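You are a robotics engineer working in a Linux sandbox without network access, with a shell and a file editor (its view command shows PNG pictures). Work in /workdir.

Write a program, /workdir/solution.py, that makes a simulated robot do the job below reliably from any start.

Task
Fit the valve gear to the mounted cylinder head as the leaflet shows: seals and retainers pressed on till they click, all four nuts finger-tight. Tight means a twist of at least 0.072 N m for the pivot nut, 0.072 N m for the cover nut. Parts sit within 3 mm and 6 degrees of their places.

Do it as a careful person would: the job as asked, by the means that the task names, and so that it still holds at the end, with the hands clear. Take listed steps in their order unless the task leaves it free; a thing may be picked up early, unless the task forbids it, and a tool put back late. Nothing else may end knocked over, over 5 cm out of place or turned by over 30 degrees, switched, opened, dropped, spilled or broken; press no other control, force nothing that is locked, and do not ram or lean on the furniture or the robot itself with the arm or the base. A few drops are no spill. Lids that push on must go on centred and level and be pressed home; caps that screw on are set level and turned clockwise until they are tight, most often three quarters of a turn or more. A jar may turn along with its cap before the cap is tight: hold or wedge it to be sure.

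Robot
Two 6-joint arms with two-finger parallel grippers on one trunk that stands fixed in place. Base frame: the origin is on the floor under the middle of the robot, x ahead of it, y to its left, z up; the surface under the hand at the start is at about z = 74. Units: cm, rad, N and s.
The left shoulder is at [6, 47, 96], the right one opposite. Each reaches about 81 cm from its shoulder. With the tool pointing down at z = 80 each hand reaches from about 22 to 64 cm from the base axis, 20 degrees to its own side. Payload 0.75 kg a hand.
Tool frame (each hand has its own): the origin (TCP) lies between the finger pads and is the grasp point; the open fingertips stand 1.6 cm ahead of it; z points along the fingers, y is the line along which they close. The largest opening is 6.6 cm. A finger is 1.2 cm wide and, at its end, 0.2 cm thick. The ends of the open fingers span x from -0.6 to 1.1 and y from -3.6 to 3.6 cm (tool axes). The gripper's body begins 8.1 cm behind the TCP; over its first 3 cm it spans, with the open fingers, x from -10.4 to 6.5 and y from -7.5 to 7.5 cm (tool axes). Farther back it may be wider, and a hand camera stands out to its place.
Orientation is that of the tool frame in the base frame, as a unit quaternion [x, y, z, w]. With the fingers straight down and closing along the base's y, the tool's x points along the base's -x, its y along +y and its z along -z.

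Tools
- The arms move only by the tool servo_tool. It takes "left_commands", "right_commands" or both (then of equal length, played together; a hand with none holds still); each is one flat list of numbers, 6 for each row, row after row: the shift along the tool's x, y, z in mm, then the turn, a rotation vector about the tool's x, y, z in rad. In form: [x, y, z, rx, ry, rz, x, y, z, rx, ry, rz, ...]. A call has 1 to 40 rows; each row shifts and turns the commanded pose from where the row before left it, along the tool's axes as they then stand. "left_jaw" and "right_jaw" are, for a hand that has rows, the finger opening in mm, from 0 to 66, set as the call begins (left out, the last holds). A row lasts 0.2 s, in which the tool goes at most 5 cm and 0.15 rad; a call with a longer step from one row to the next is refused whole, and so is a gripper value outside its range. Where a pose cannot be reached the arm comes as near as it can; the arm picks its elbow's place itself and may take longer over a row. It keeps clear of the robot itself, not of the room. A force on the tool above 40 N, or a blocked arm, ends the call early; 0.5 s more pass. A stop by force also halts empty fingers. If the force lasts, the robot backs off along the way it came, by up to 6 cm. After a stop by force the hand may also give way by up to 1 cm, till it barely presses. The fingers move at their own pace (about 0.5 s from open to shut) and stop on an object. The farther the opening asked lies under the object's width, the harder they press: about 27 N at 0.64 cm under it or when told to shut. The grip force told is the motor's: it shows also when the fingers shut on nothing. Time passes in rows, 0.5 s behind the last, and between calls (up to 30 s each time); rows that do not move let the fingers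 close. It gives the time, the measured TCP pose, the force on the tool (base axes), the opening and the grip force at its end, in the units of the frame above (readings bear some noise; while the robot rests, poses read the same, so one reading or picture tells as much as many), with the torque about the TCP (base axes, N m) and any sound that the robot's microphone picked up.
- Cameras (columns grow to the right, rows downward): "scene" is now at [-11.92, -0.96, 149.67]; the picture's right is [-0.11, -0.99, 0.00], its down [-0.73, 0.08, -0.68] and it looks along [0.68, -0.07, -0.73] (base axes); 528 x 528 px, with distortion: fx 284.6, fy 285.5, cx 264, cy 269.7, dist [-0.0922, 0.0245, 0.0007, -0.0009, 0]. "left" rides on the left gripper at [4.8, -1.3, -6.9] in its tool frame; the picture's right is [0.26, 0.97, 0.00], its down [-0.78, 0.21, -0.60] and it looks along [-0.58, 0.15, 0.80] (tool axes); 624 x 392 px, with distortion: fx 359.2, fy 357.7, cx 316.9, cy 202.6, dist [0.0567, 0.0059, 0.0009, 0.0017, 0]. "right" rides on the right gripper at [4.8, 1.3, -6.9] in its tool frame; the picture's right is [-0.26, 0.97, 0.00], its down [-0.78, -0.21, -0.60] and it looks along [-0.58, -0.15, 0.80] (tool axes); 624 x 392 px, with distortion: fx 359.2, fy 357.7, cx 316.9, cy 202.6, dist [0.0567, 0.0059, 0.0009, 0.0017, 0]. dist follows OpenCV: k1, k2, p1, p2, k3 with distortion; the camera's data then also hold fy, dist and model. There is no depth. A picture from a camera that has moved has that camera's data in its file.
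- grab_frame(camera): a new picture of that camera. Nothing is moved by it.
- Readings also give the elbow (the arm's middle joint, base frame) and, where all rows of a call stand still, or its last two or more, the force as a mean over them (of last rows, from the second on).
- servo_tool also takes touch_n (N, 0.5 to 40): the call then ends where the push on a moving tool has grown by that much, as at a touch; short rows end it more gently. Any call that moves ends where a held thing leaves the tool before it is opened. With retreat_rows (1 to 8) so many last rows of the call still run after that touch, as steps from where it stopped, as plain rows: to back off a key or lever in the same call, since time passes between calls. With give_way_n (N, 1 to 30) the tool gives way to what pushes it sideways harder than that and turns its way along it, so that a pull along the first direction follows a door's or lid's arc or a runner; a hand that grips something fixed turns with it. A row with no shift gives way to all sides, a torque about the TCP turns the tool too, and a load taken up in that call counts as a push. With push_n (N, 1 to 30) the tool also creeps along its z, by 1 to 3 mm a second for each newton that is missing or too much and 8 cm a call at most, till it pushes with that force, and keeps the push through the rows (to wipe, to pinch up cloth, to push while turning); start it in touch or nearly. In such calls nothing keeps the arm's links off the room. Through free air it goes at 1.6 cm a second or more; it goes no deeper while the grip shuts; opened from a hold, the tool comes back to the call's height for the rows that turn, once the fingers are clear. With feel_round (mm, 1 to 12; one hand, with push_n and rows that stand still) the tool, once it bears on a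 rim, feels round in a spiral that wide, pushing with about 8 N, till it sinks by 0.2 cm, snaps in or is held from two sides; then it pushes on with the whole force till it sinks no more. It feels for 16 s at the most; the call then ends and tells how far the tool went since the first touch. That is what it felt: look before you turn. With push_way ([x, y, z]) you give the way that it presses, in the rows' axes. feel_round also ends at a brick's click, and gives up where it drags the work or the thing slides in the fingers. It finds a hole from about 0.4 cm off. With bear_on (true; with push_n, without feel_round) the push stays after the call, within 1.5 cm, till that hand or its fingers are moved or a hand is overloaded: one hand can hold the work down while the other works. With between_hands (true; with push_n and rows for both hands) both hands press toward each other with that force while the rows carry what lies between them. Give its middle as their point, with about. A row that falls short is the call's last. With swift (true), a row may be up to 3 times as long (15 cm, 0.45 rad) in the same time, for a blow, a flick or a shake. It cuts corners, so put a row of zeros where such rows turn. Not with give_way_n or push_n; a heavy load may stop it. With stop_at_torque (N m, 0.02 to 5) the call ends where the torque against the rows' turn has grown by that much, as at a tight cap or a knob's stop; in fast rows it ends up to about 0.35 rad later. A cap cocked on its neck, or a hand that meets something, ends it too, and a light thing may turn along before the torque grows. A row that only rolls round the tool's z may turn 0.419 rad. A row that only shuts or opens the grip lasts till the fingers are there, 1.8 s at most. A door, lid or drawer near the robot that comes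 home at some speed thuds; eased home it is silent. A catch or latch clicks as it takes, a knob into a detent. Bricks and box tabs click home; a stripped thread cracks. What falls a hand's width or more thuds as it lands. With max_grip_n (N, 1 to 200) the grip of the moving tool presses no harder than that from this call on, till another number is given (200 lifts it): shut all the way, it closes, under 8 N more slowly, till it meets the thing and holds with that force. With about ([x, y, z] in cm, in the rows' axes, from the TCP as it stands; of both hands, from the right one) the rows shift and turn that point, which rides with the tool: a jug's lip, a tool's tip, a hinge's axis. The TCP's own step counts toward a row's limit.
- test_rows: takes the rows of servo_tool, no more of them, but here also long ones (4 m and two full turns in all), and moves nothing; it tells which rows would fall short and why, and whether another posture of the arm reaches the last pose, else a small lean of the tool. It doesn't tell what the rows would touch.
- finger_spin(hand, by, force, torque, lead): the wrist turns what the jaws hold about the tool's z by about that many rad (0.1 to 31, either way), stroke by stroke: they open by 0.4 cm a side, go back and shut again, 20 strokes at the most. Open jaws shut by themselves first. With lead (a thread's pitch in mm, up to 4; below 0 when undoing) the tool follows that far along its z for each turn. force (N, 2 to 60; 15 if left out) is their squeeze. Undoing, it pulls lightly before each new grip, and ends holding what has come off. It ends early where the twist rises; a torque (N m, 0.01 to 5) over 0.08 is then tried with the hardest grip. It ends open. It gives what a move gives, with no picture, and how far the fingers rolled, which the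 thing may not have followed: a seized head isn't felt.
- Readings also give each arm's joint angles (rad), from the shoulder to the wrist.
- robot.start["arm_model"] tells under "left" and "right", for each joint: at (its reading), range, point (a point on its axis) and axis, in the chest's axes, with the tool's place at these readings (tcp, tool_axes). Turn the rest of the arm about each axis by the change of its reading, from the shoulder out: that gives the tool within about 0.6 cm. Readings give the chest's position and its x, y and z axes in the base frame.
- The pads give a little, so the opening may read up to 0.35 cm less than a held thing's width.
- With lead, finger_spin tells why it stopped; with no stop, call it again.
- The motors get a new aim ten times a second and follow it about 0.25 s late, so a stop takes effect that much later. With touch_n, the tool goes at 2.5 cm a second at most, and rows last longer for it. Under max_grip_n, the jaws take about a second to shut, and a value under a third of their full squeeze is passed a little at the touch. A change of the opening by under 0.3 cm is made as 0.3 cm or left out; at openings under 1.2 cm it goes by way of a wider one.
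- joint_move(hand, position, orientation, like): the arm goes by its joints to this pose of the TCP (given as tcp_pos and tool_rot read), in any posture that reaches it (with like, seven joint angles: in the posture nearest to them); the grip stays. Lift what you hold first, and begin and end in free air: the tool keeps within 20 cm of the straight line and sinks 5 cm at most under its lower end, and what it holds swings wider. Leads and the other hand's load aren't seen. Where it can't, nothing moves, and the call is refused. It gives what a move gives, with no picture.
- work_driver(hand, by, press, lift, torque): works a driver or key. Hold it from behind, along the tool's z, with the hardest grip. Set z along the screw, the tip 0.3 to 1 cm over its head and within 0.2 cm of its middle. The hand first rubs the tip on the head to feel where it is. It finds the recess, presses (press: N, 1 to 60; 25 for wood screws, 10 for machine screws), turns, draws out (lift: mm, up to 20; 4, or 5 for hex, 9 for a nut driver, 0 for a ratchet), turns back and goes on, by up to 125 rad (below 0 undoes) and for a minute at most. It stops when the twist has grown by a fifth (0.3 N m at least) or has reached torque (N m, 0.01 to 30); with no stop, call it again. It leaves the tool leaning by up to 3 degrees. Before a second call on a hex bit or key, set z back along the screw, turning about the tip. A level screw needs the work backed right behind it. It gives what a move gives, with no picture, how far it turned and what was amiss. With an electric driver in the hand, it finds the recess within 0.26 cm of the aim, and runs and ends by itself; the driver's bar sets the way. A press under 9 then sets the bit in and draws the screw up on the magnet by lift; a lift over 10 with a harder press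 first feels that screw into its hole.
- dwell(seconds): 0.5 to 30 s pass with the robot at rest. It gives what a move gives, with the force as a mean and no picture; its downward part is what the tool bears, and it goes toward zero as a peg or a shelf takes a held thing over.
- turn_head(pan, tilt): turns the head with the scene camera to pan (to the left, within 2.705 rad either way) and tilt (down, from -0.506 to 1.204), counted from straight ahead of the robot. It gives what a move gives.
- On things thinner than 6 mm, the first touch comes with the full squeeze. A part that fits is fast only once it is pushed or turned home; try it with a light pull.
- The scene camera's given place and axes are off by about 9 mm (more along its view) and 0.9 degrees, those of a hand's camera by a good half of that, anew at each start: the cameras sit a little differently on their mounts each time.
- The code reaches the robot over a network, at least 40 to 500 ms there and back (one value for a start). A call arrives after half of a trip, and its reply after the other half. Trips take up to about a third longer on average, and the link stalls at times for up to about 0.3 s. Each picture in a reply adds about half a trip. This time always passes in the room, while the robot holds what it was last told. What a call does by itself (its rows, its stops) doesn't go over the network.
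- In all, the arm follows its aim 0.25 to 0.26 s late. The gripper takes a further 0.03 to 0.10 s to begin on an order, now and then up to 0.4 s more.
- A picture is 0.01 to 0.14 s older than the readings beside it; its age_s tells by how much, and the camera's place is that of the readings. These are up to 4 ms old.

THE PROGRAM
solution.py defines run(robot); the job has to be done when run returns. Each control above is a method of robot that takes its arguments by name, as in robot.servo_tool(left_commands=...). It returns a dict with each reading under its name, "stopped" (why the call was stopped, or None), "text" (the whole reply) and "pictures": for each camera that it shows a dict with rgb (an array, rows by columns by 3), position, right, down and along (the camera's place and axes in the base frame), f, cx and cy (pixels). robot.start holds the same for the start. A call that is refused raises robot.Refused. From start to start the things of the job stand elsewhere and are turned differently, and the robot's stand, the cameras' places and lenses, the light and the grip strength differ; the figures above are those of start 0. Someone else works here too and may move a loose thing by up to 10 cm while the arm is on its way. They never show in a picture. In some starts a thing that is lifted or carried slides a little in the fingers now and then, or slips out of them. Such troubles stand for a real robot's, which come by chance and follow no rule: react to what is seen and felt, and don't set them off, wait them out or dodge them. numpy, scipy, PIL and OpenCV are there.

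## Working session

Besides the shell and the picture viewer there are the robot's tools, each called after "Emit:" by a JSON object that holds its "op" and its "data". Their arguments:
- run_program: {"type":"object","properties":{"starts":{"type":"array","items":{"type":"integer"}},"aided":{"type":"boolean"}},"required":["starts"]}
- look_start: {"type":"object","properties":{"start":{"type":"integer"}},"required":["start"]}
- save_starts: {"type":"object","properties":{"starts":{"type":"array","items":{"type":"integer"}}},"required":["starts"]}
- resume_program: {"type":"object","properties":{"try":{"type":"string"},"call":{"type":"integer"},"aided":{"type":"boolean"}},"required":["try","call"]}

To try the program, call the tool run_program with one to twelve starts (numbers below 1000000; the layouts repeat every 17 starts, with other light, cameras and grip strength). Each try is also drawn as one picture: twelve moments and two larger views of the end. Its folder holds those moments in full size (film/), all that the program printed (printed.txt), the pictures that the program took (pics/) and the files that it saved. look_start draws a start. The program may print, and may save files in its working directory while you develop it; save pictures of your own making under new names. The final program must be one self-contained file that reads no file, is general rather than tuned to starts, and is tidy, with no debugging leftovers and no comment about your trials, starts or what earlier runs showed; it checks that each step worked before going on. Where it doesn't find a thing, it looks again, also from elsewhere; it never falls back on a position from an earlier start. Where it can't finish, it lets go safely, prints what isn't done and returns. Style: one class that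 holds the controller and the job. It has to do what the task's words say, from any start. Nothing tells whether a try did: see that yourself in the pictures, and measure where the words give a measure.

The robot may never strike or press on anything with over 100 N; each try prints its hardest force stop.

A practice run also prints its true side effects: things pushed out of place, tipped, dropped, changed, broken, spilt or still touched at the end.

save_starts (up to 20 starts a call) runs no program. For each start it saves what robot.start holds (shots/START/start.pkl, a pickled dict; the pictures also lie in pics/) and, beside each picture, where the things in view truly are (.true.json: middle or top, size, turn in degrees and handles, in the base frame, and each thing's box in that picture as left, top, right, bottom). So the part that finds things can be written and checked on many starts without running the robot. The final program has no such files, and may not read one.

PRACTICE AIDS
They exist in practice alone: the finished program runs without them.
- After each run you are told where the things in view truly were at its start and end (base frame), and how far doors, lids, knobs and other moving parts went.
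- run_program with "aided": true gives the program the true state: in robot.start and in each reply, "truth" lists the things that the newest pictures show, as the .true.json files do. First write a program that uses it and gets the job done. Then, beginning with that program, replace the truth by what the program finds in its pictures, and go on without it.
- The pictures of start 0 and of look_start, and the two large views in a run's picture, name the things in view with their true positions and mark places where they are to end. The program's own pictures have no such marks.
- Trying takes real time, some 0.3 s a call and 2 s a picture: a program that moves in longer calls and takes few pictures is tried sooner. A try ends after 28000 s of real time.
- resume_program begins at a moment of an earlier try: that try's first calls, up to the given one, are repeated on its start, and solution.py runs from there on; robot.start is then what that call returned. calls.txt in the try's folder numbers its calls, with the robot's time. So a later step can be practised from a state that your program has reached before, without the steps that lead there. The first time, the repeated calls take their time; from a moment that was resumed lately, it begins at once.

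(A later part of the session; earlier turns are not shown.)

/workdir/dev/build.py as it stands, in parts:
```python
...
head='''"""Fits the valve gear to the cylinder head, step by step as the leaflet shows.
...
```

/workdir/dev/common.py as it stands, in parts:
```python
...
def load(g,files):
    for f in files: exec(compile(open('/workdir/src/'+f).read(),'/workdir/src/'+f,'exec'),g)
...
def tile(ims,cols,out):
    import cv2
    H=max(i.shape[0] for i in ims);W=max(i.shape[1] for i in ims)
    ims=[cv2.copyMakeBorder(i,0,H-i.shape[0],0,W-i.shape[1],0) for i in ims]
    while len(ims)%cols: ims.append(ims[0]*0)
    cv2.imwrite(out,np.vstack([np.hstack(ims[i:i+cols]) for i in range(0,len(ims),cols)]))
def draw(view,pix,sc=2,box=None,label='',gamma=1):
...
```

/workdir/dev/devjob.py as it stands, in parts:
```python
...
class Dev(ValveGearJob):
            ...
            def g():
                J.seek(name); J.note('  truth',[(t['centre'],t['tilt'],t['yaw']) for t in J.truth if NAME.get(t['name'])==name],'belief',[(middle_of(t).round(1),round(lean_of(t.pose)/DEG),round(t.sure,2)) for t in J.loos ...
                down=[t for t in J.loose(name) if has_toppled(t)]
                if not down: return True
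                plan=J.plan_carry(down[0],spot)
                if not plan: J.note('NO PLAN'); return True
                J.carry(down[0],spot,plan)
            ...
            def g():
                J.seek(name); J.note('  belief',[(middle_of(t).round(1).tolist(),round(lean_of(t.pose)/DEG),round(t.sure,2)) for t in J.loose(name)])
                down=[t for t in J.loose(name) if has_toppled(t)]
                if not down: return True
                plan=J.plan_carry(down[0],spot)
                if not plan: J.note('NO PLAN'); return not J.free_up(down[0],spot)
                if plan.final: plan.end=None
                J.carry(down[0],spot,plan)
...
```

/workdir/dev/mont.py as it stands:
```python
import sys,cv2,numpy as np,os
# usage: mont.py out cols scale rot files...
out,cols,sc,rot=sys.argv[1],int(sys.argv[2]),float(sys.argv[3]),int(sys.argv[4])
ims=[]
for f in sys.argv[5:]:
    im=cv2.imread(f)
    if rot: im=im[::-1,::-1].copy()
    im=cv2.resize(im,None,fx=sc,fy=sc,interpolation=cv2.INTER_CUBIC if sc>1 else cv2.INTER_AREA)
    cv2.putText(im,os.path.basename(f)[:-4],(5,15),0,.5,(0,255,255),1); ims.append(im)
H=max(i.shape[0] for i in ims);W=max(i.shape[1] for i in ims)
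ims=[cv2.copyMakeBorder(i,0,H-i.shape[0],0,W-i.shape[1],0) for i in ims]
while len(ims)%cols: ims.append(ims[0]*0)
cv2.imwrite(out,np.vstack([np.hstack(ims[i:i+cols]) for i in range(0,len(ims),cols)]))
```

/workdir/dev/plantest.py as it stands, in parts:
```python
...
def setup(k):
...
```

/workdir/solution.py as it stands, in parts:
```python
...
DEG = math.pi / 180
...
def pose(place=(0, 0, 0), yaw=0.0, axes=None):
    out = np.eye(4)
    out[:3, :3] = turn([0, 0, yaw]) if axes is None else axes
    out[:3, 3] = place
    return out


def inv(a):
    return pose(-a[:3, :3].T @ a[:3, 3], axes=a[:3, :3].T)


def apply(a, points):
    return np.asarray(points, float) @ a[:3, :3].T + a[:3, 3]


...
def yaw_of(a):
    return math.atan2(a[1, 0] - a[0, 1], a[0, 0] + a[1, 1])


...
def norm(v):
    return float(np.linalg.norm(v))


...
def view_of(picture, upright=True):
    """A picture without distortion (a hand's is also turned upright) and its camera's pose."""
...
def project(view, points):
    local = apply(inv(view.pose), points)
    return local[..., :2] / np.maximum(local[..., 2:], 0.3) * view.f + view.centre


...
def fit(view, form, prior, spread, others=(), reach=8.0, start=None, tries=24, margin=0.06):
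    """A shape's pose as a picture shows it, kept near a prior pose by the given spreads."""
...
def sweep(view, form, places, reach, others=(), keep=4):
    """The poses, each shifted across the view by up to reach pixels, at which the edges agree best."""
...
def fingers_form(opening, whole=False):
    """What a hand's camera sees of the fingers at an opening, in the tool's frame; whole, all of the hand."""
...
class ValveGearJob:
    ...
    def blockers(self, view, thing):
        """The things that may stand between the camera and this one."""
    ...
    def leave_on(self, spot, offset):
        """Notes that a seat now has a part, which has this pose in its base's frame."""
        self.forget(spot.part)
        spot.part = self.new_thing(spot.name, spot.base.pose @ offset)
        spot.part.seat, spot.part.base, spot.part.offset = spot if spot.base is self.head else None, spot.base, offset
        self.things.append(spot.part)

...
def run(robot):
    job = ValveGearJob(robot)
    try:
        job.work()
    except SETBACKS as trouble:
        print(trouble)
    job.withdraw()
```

View /workdir/runs/060_start192/film.png

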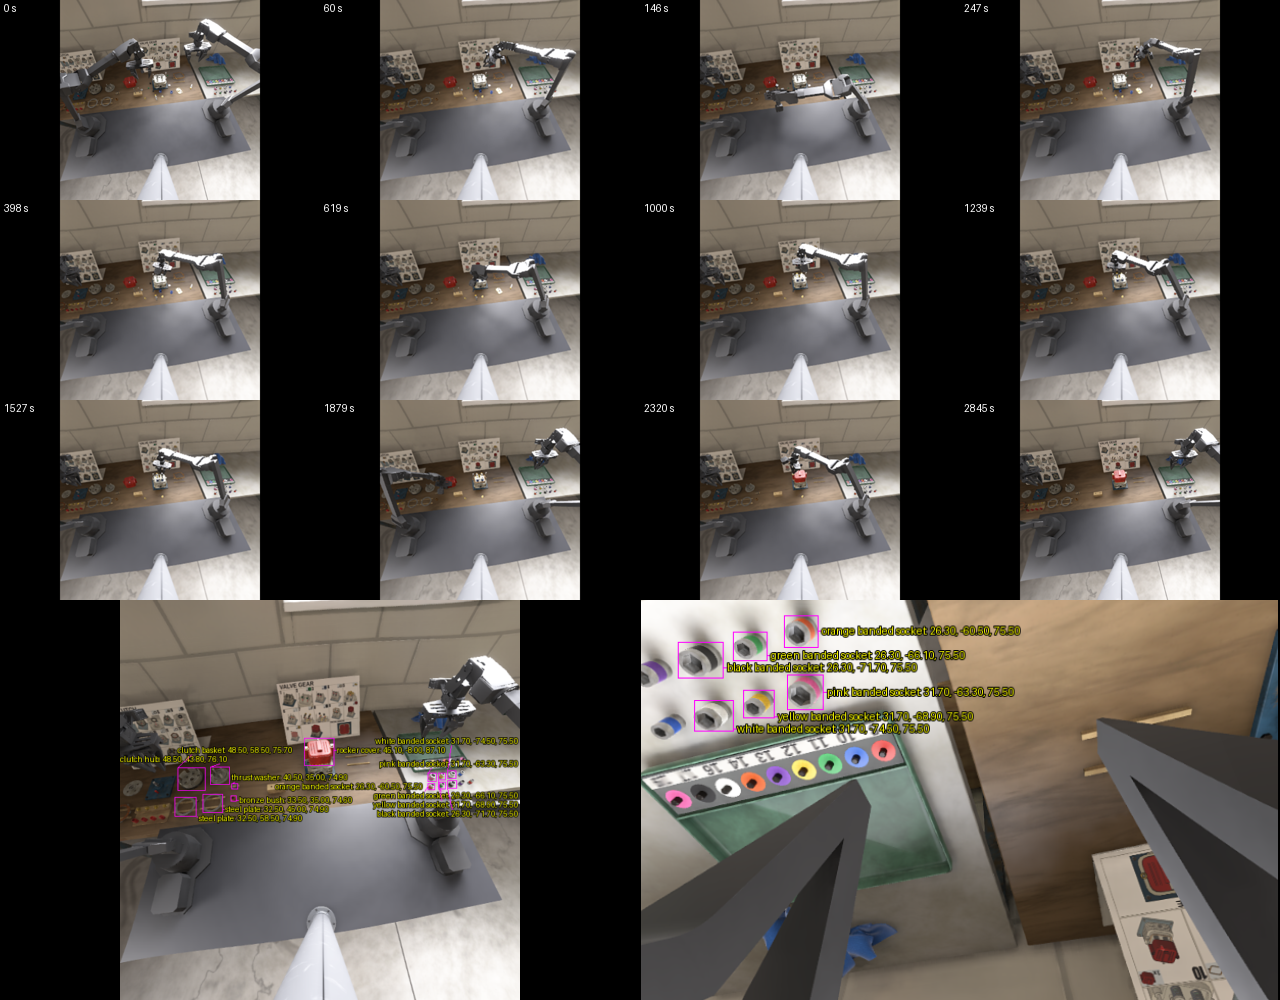

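View /workdir/runs/060_start188/film.png

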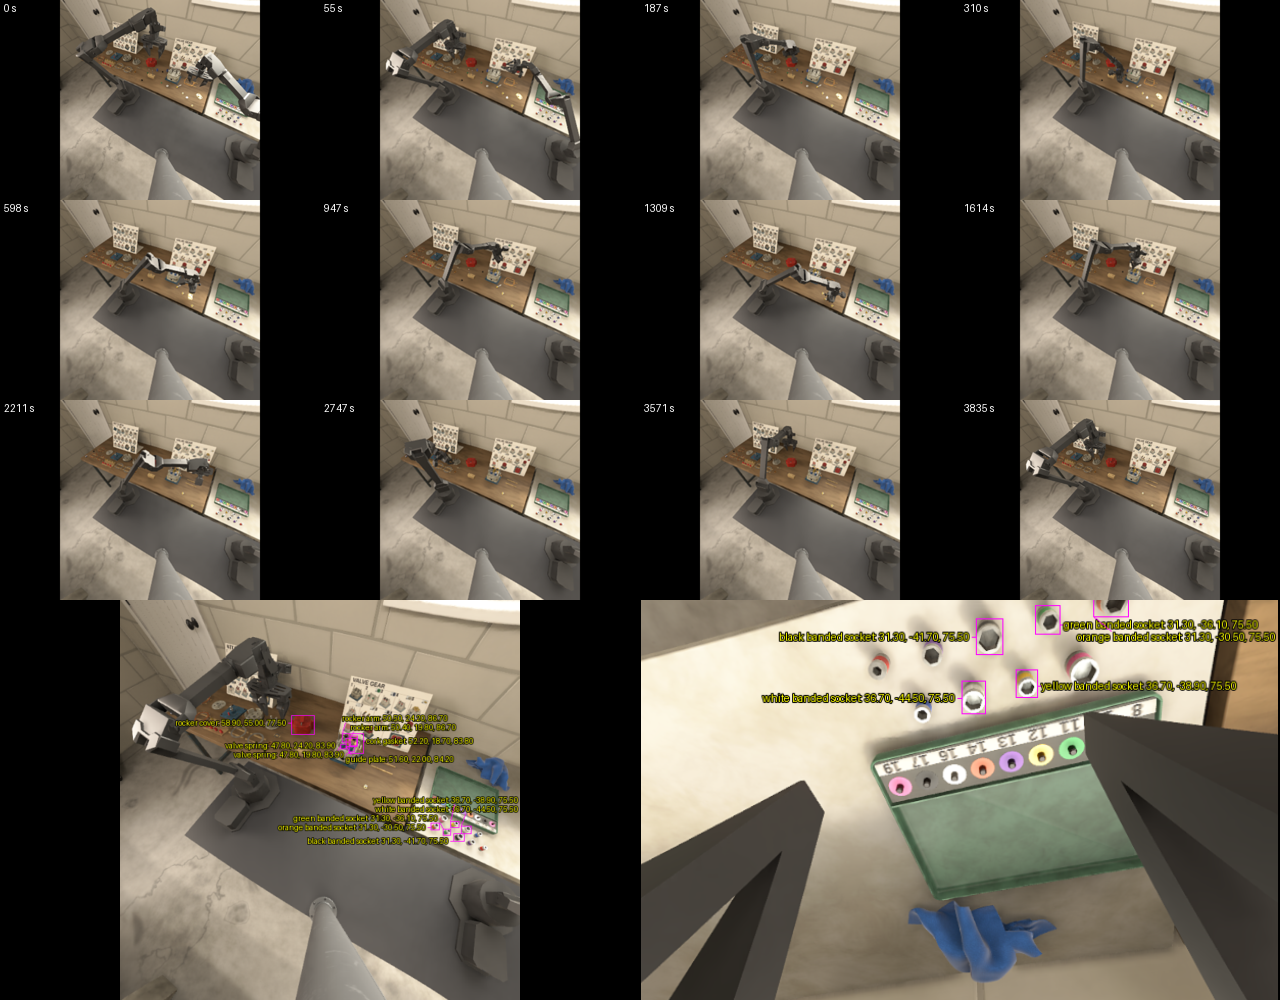

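```bash
cd /workdir; R=runs/060_start; python3 dev/mont.py /tmp/m.png 3 1.0 1 ${R}190/pics/1623_left.png ${R}191/pics/1592_left.png ${R}192/pics/1201_right.png ${R}193/pics/1131_left.png ${R}194/pics/1416_right.png ${R}195/pics/2203_right.png ${R}196/pics/1568_right.png ${R}197/pics/1685_right.png ${R}198/pics/1140_right.png ${R}199/pics/1296_right.png ${R}200/pics/1308_left.png; grep -n "open(\|self\.note\|self\.state\|truth\|pickle\|imwrite\|import " solution.py; grep -c "^class " solution.py; grep -n -i "start [0-9]\|layout\|trial\|earlier run" solution.py
```

```text
6:import collections
7:import functools
8:import itertools
9:import math
11:import cv2
12:import numpy as np
13:from scipy.spatial.transform import Rotation
3
2544:            trials = [(name, stance, free & unknown if lean_of(stance) > 1 else free) for name in group if name in names
2546:            rivals = [self.detect(view, name, stance, point, pixels, others) for name, stance, pixels in trials
```

View /tmp/m.png

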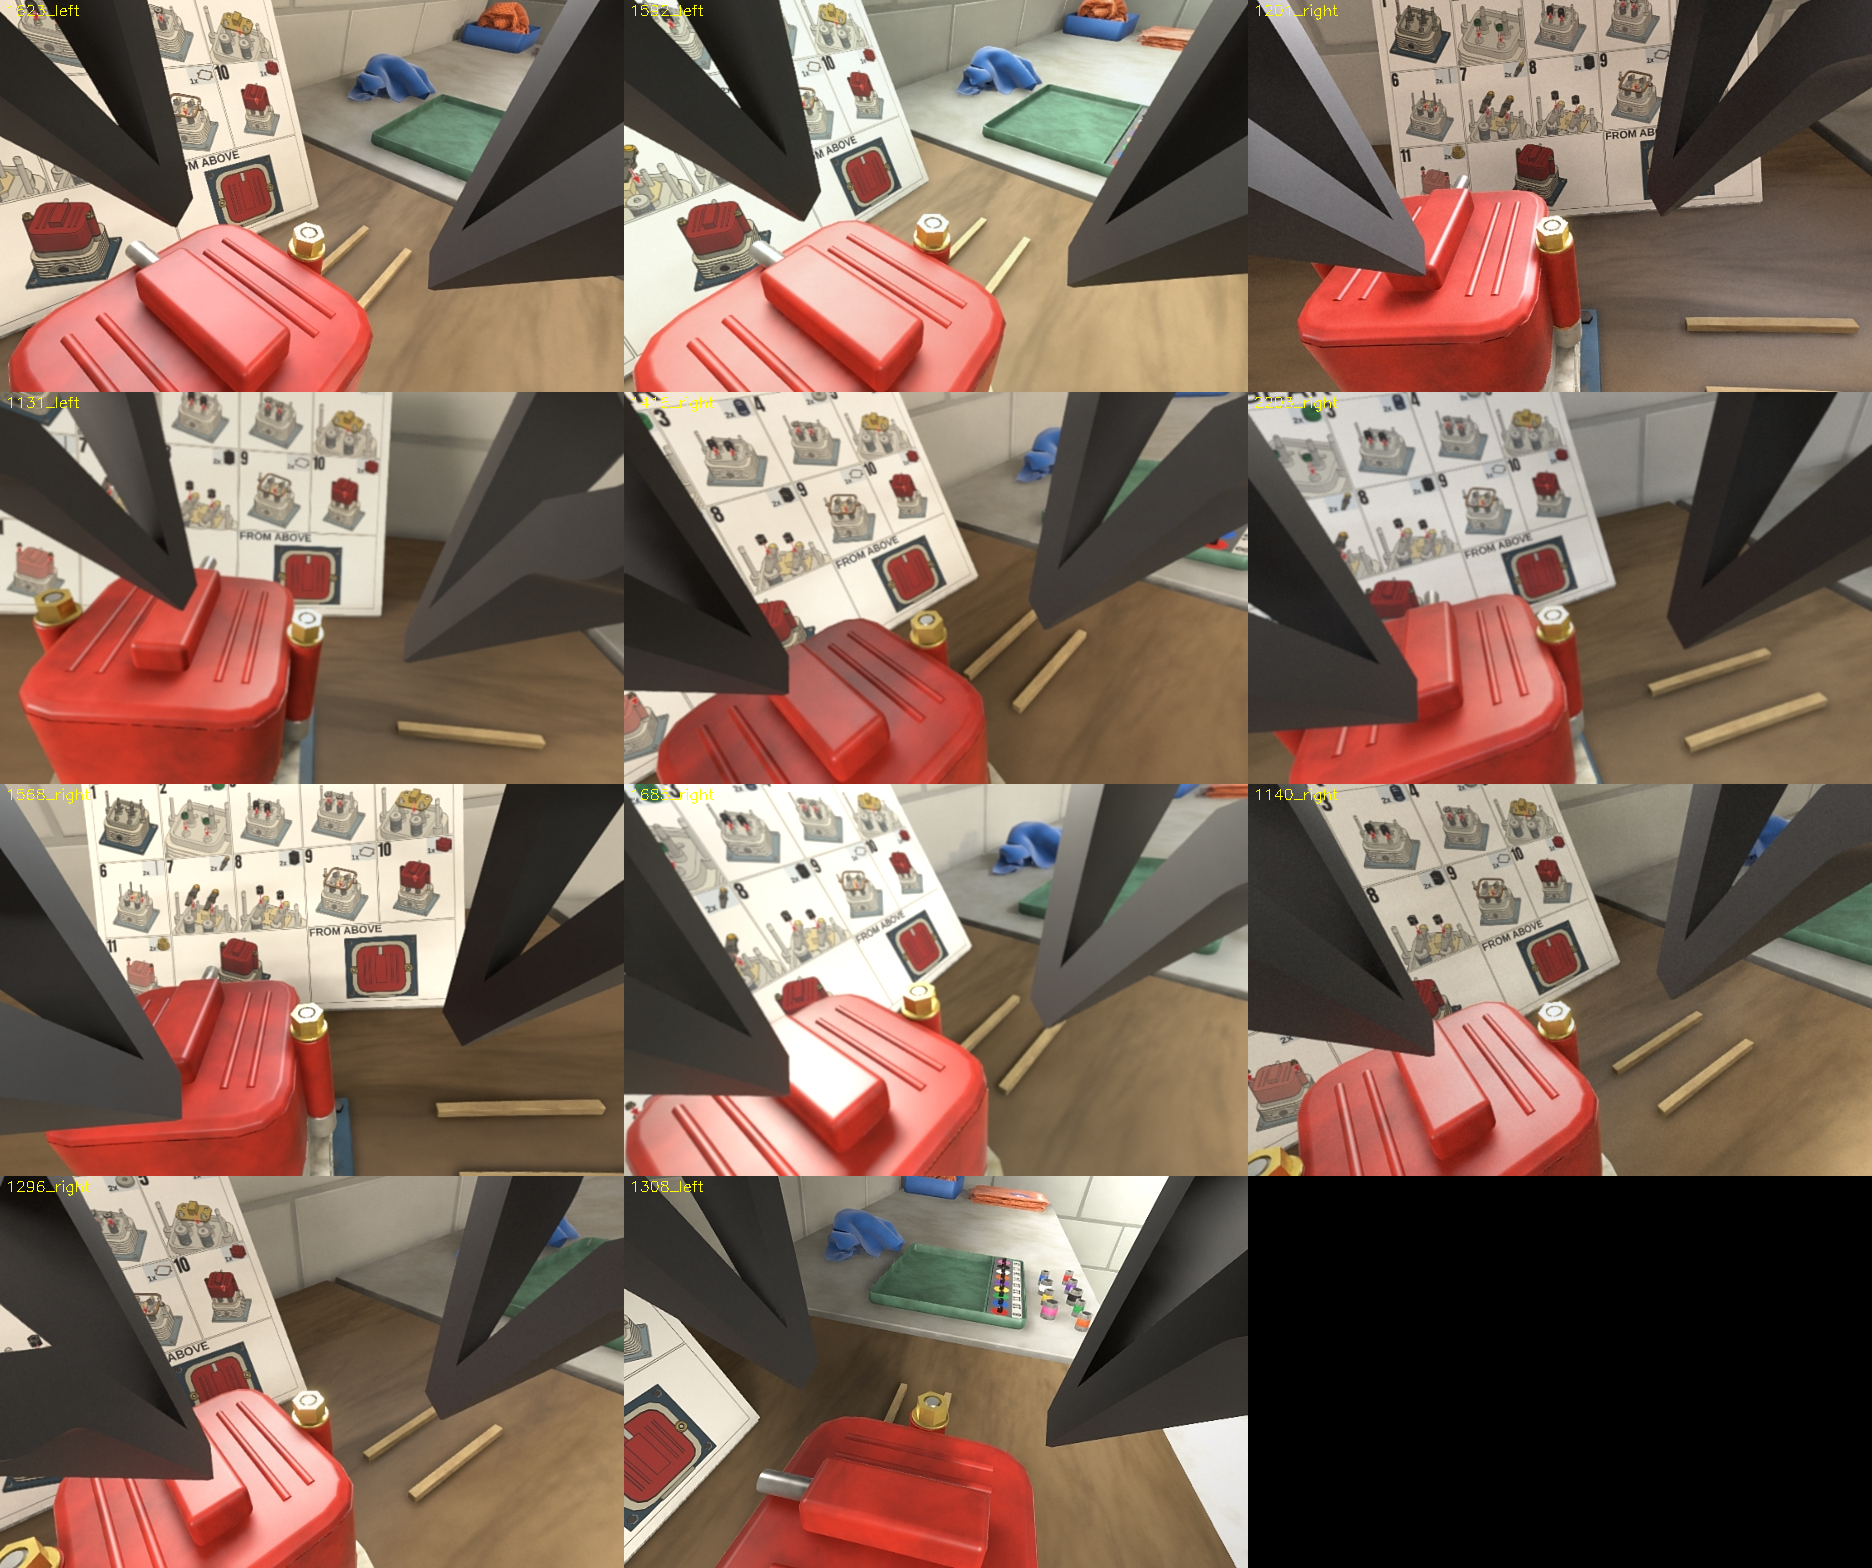

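```bash
cd /workdir; cat > /tmp/s7.py <<'EOF'
import os; os.environ['OMP_NUM_THREADS']='1'; os.environ['OPENBLAS_NUM_THREADS']='1'
__name__='x'
exec(open('/workdir/dev/plantest.py').read())
for n in map(int,sys.argv[1:]):
    J=setup(n%17); J.things=[J.head]
    for s in J.seats[:14]: J.leave_on(s,s.place)
    files=sorted(glob.glob(f'/workdir/runs/060_start{n}/pics/*.png'),key=lambda f:-int(os.path.basename(f).split('_')[0]))
    num=[int(os.path.basename(f).split('_')[0]) for f in files]
    gaps=[k for k in range(len(num)-1) if num[k]-num[k+1]>45]
    print(n,'after long stroke series:',[os.path.basename(files[k]) for k in gaps[:4]])
    got={}
    for f in files[10:75]:
        p=json.load(open(f[:-3]+'json')); p['rgb']=cv2.imread(f)[...,::-1]
        view=view_of(p); arm=J.arms['right' in f]; view.arm=arm; view.held=[(fingers_form(6.6),inv(arm.mount))]
        mid=apply(J.head.pose,[0.4,0,12.7]); u,v=project(view,mid)
        if not(60<u<560 and 40<v<360) or norm(mid-view.pose[:3,3])>32: continue
        patch=view.rgb[int(v)-35:int(v)+35,int(u)-35:int(u)+35]
        if np.mean(patch[...,0]>1.7*patch[...,1])>.25: continue
        places=[J.head.pose@pose([dx,0,0],a*DEG) for dx in(-1,0,1) for a in (-4,0,4)]
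        h=max([fit(view,J.head.form,s,[1,1,1,.06,.06,.06],J.blockers(view,J.head),reach=8) for s in sweep(view,J.head.form,places,70,[])],key=lambda f:f.score)
        view.pose=J.head.pose@inv(h.pose)@view.pose
        h=fit(view,J.head.form,J.head.pose,[.5,.5,.5,.04,.04,.04],J.blockers(view,J.head),reach=5)
        if h.score<.55: continue
        view.pose=J.head.pose@inv(h.pose)@view.pose; P=[]; new=False
        for k in (9,10):
            spot=J.seats[k]; others=J.blockers(view,spot.part)
            b=max([fit(view,spot.part.form,J.head.pose@spot.place@pose(yaw=a*DEG),[.04,.04,.05,.005,.005,.1],others,reach=4,tries=8) for a in range(-12,13,3)],key=lambda f:f.score)
            if b.score>.67 and k not in got: got[k]=(os.path.basename(f),round(b.score,2),round(yaw_of(b.pose)/DEG,1)); new=True
        if new:
            u,v=project(view,apply(J.head.pose,[0,0,11.5])); cv2.imwrite(f'/tmp/g{n}.png',draw(view,[],1.6,(u-145,v-110,u+145,v+120),str(n)))
        if len(got)==2: break
    print(n,got,flush=True)
EOF
timeout 400 python3 -u /tmp/s7.py 190 191 192 193 194 195 > /tmp/o1.txt 2>&1 & timeout 400 python3 -u /tmp/s7.py 196 197 198 199 200 > /tmp/o8.txt 2>&1; wait; cat /tmp/o1.txt /tmp/o8.txt; python3 -c "
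import sys,glob,cv2; sys.path.insert(0,'/workdir/dev')
from common import tile
tile([cv2.imread(f) for f in sorted(glob.glob('/tmp/g[12][09][0-9].png'))],4,'/tmp/m.png')"; grep -n "^class " -A1 solution.py
```

```text
190 after long stroke series: ['1623_left.png', '1355_left.png', '1084_left.png', '813_left.png']
190 {9: ('1161_left.png', 0.71, 0.6), 10: ('1161_left.png', 0.76, -0.6)}
191 after long stroke series: ['1592_left.png', '1316_left.png', '1027_left.png', '812_left.png']
191 {9: ('1117_left.png', 0.78, -4.3), 10: ('1117_left.png', 0.74, -3.0)}
192 after long stroke series: ['1201_right.png', '1047_right.png', '788_right.png', '637_right.png']
192 {9: ('831_left.png', 0.79, -1.5), 10: ('831_left.png', 0.77, -1.2)}
193 after long stroke series: ['1131_left.png', '988_left.png', '767_left.png', '611_left.png']
193 {10: ('818_left.png', 0.67, -0.9), 9: ('812_right.png', 0.76, 2.3)}
194 after long stroke series: ['1416_right.png', '1271_right.png', '815_right.png', '657_right.png']
194 {9: ('944_right.png', 0.73, 2.2), 10: ('944_right.png', 0.74, 0.3)}
195 after long stroke series: ['2203_right.png', '2029_left.png', '1770_left.png', '1507_right.png']
195 {9: ('1815_left.png', 0.76, 1.0), 10: ('1815_left.png', 0.74, 1.6)}
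196 after long stroke series: ['1568_right.png', '1325_left.png', '981_left.png', '752_right.png']
196 {9: ('1042_left.png', 0.74, 0.3), 10: ('1042_left.png', 0.78, -1.9)}
197 after long stroke series: ['1685_right.png', '1545_right.png', '971_right.png', '729_right.png']
197 {9: ('1228_right.png', 0.69, -0.1)}
198 after long stroke series: ['1140_right.png', '1003_left.png', '764_left.png', '622_left.png']
198 {9: ('832_left.png', 0.75, 0.1), 10: ('832_left.png', 0.75, 1.8)}
199 after long stroke series: ['1296_right.png', '1154_left.png', '867_left.png', '628_left.png']
199 {9: ('928_left.png', 0.74, 0.5), 10: ('928_left.png', 0.74, -0.3)}
200 after long stroke series: ['1308_left.png', '1045_left.png', '801_left.png', '660_left.png']
200 {9: ('855_right.png', 0.71, 2.8), 10: ('855_right.png', 0.74, 0.7)}
21:class Record:
22-    """Named values that belong together."""
--
781:class Trouble(Exception):
782-    """A step did not go as planned."""
--
788:class ValveGearJob:
789-    """Drives both arms by their cameras and fits the valve gear, part by part."""
```

View /tmp/m.png

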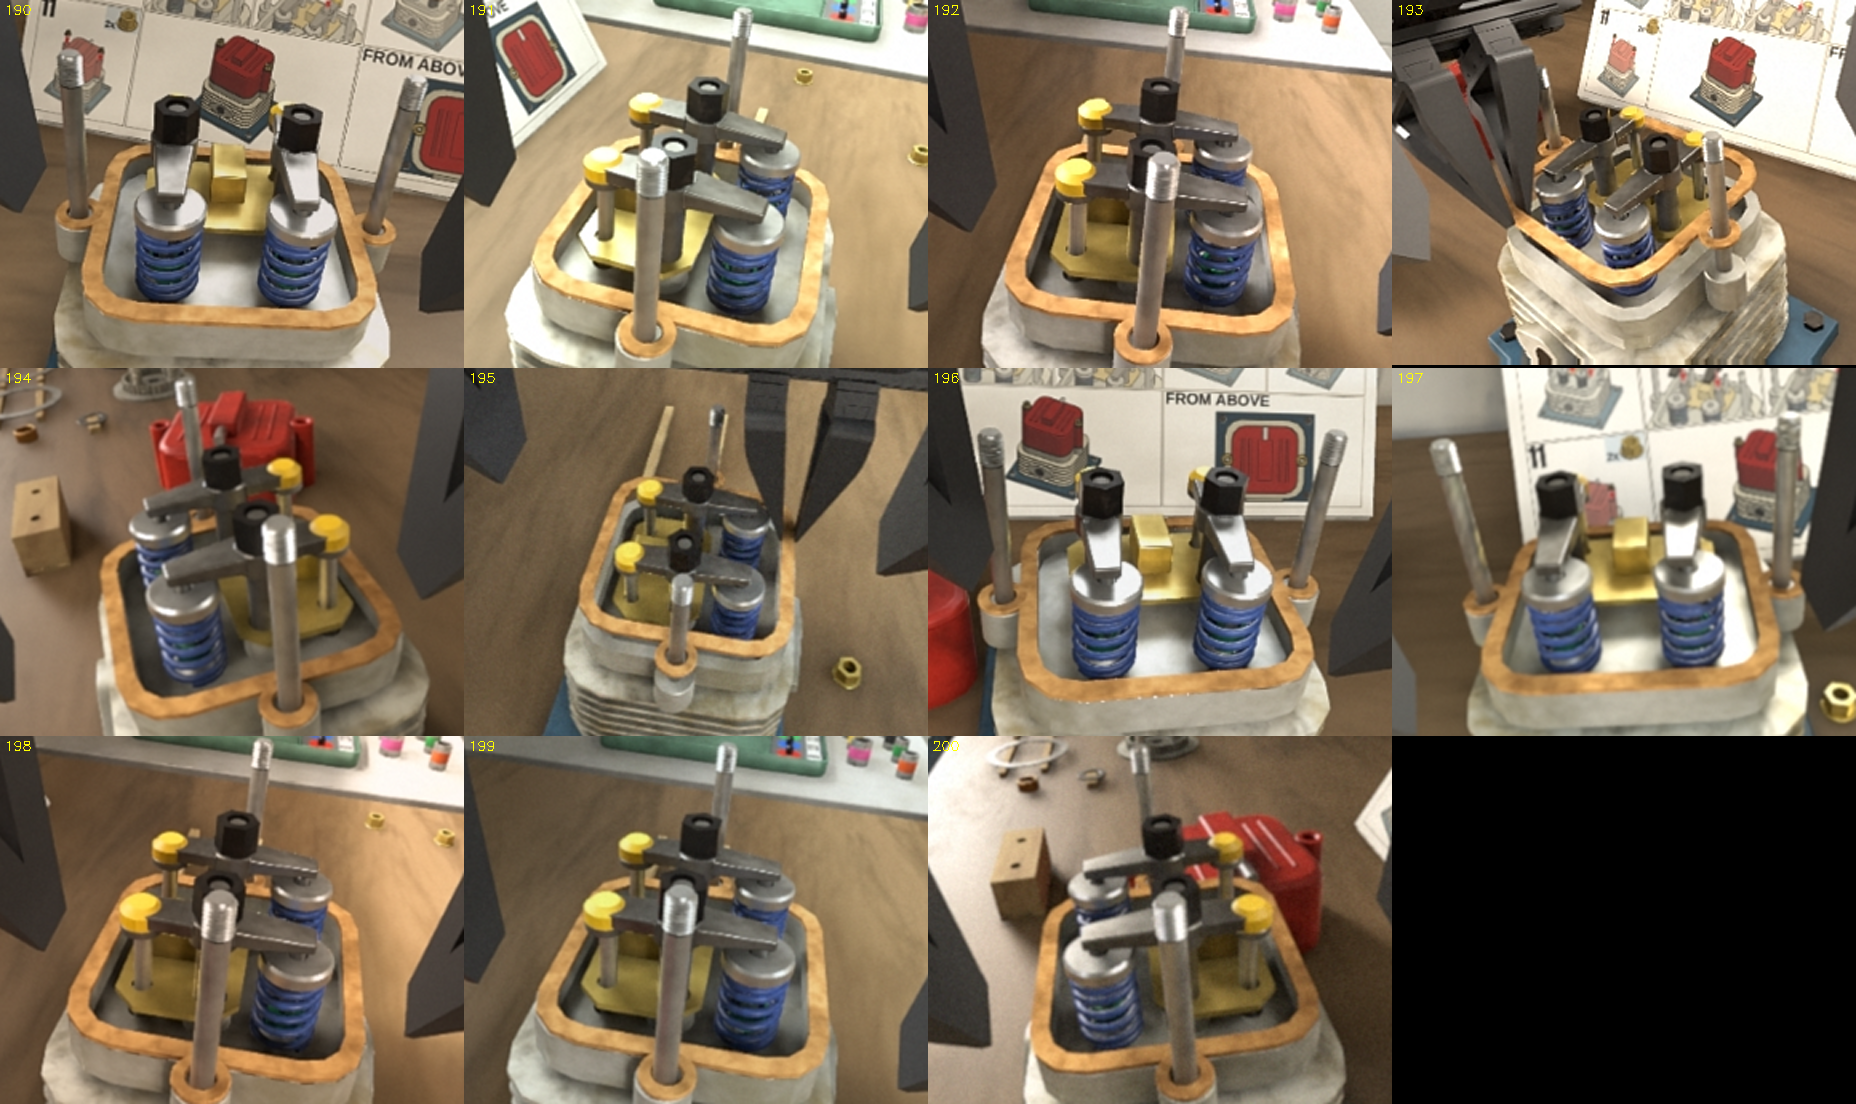

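```bash
cd /workdir; R=runs/060_start; python3 dev/mont.py /tmp/m.png 5 0.6 1 ${R}190/pics/1355_left.png ${R}191/pics/1316_left.png ${R}192/pics/1047_right.png ${R}194/pics/1271_right.png ${R}200/pics/1045_left.png; python3 - <<'EOF'
import glob,os,subprocess
files=sorted(glob.glob('/workdir/runs/060_start188/pics/*.png'),key=lambda f:int(os.path.basename(f).split('_')[0]))
num=[int(os.path.basename(f).split('_')[0]) for f in files]
k=max(i for i in range(1,len(num)) if num[i]-num[i-1]>45)
print([os.path.basename(f)[:-4] for f in files[k:k+24]])
subprocess.run(['python3','dev/mont.py','/tmp/m2.png','4','0.7','1',*files[k+2:k+18]])
EOF
cmp solution.py dev/final_060.py && echo unchanged
```

```text
['914_left', '916_left', '918_left', '922_left', '924_left', '935_left', '937_left', '939_left', '941_left', '943_left', '945_left', '947_left', '949_left', '951_left', '953_left', '955_left', '960_left', '964_left', '967_left', '970_left', '972_left', '974_left', '977_left', '979_left']
unchanged
```

View /tmp/m.png

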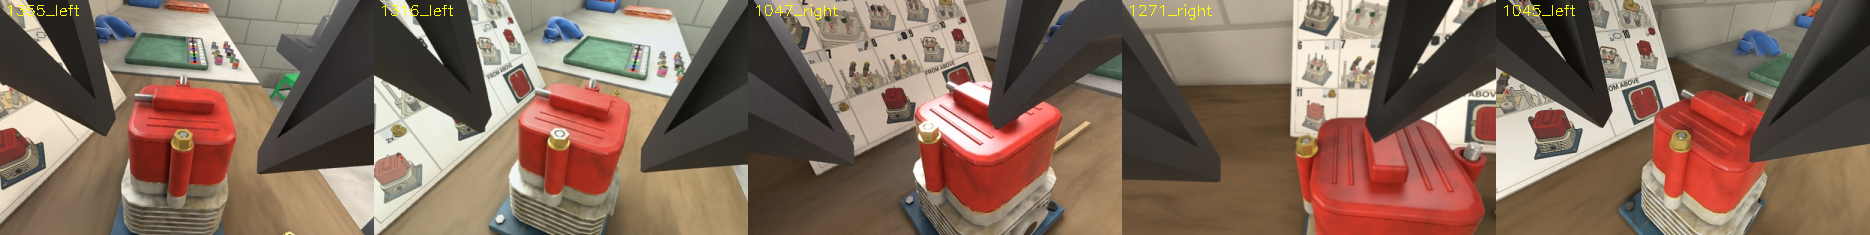

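View /tmp/m2.png

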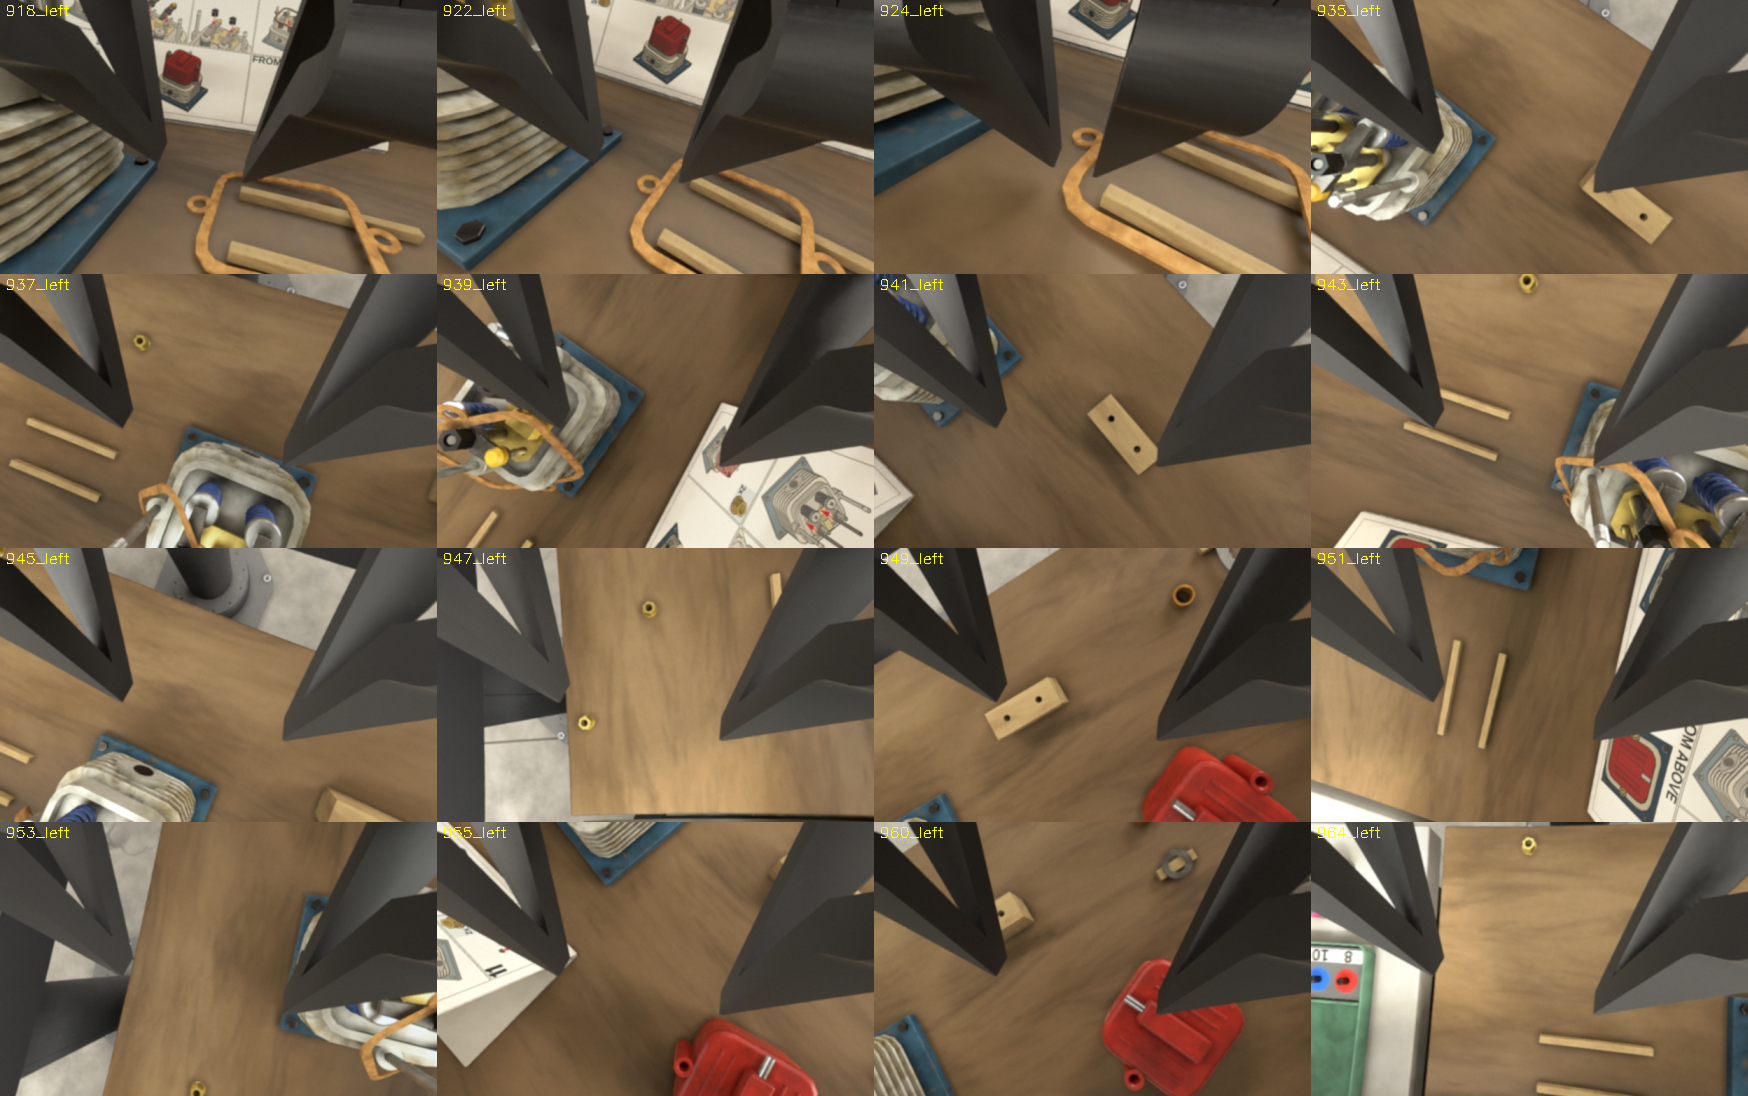

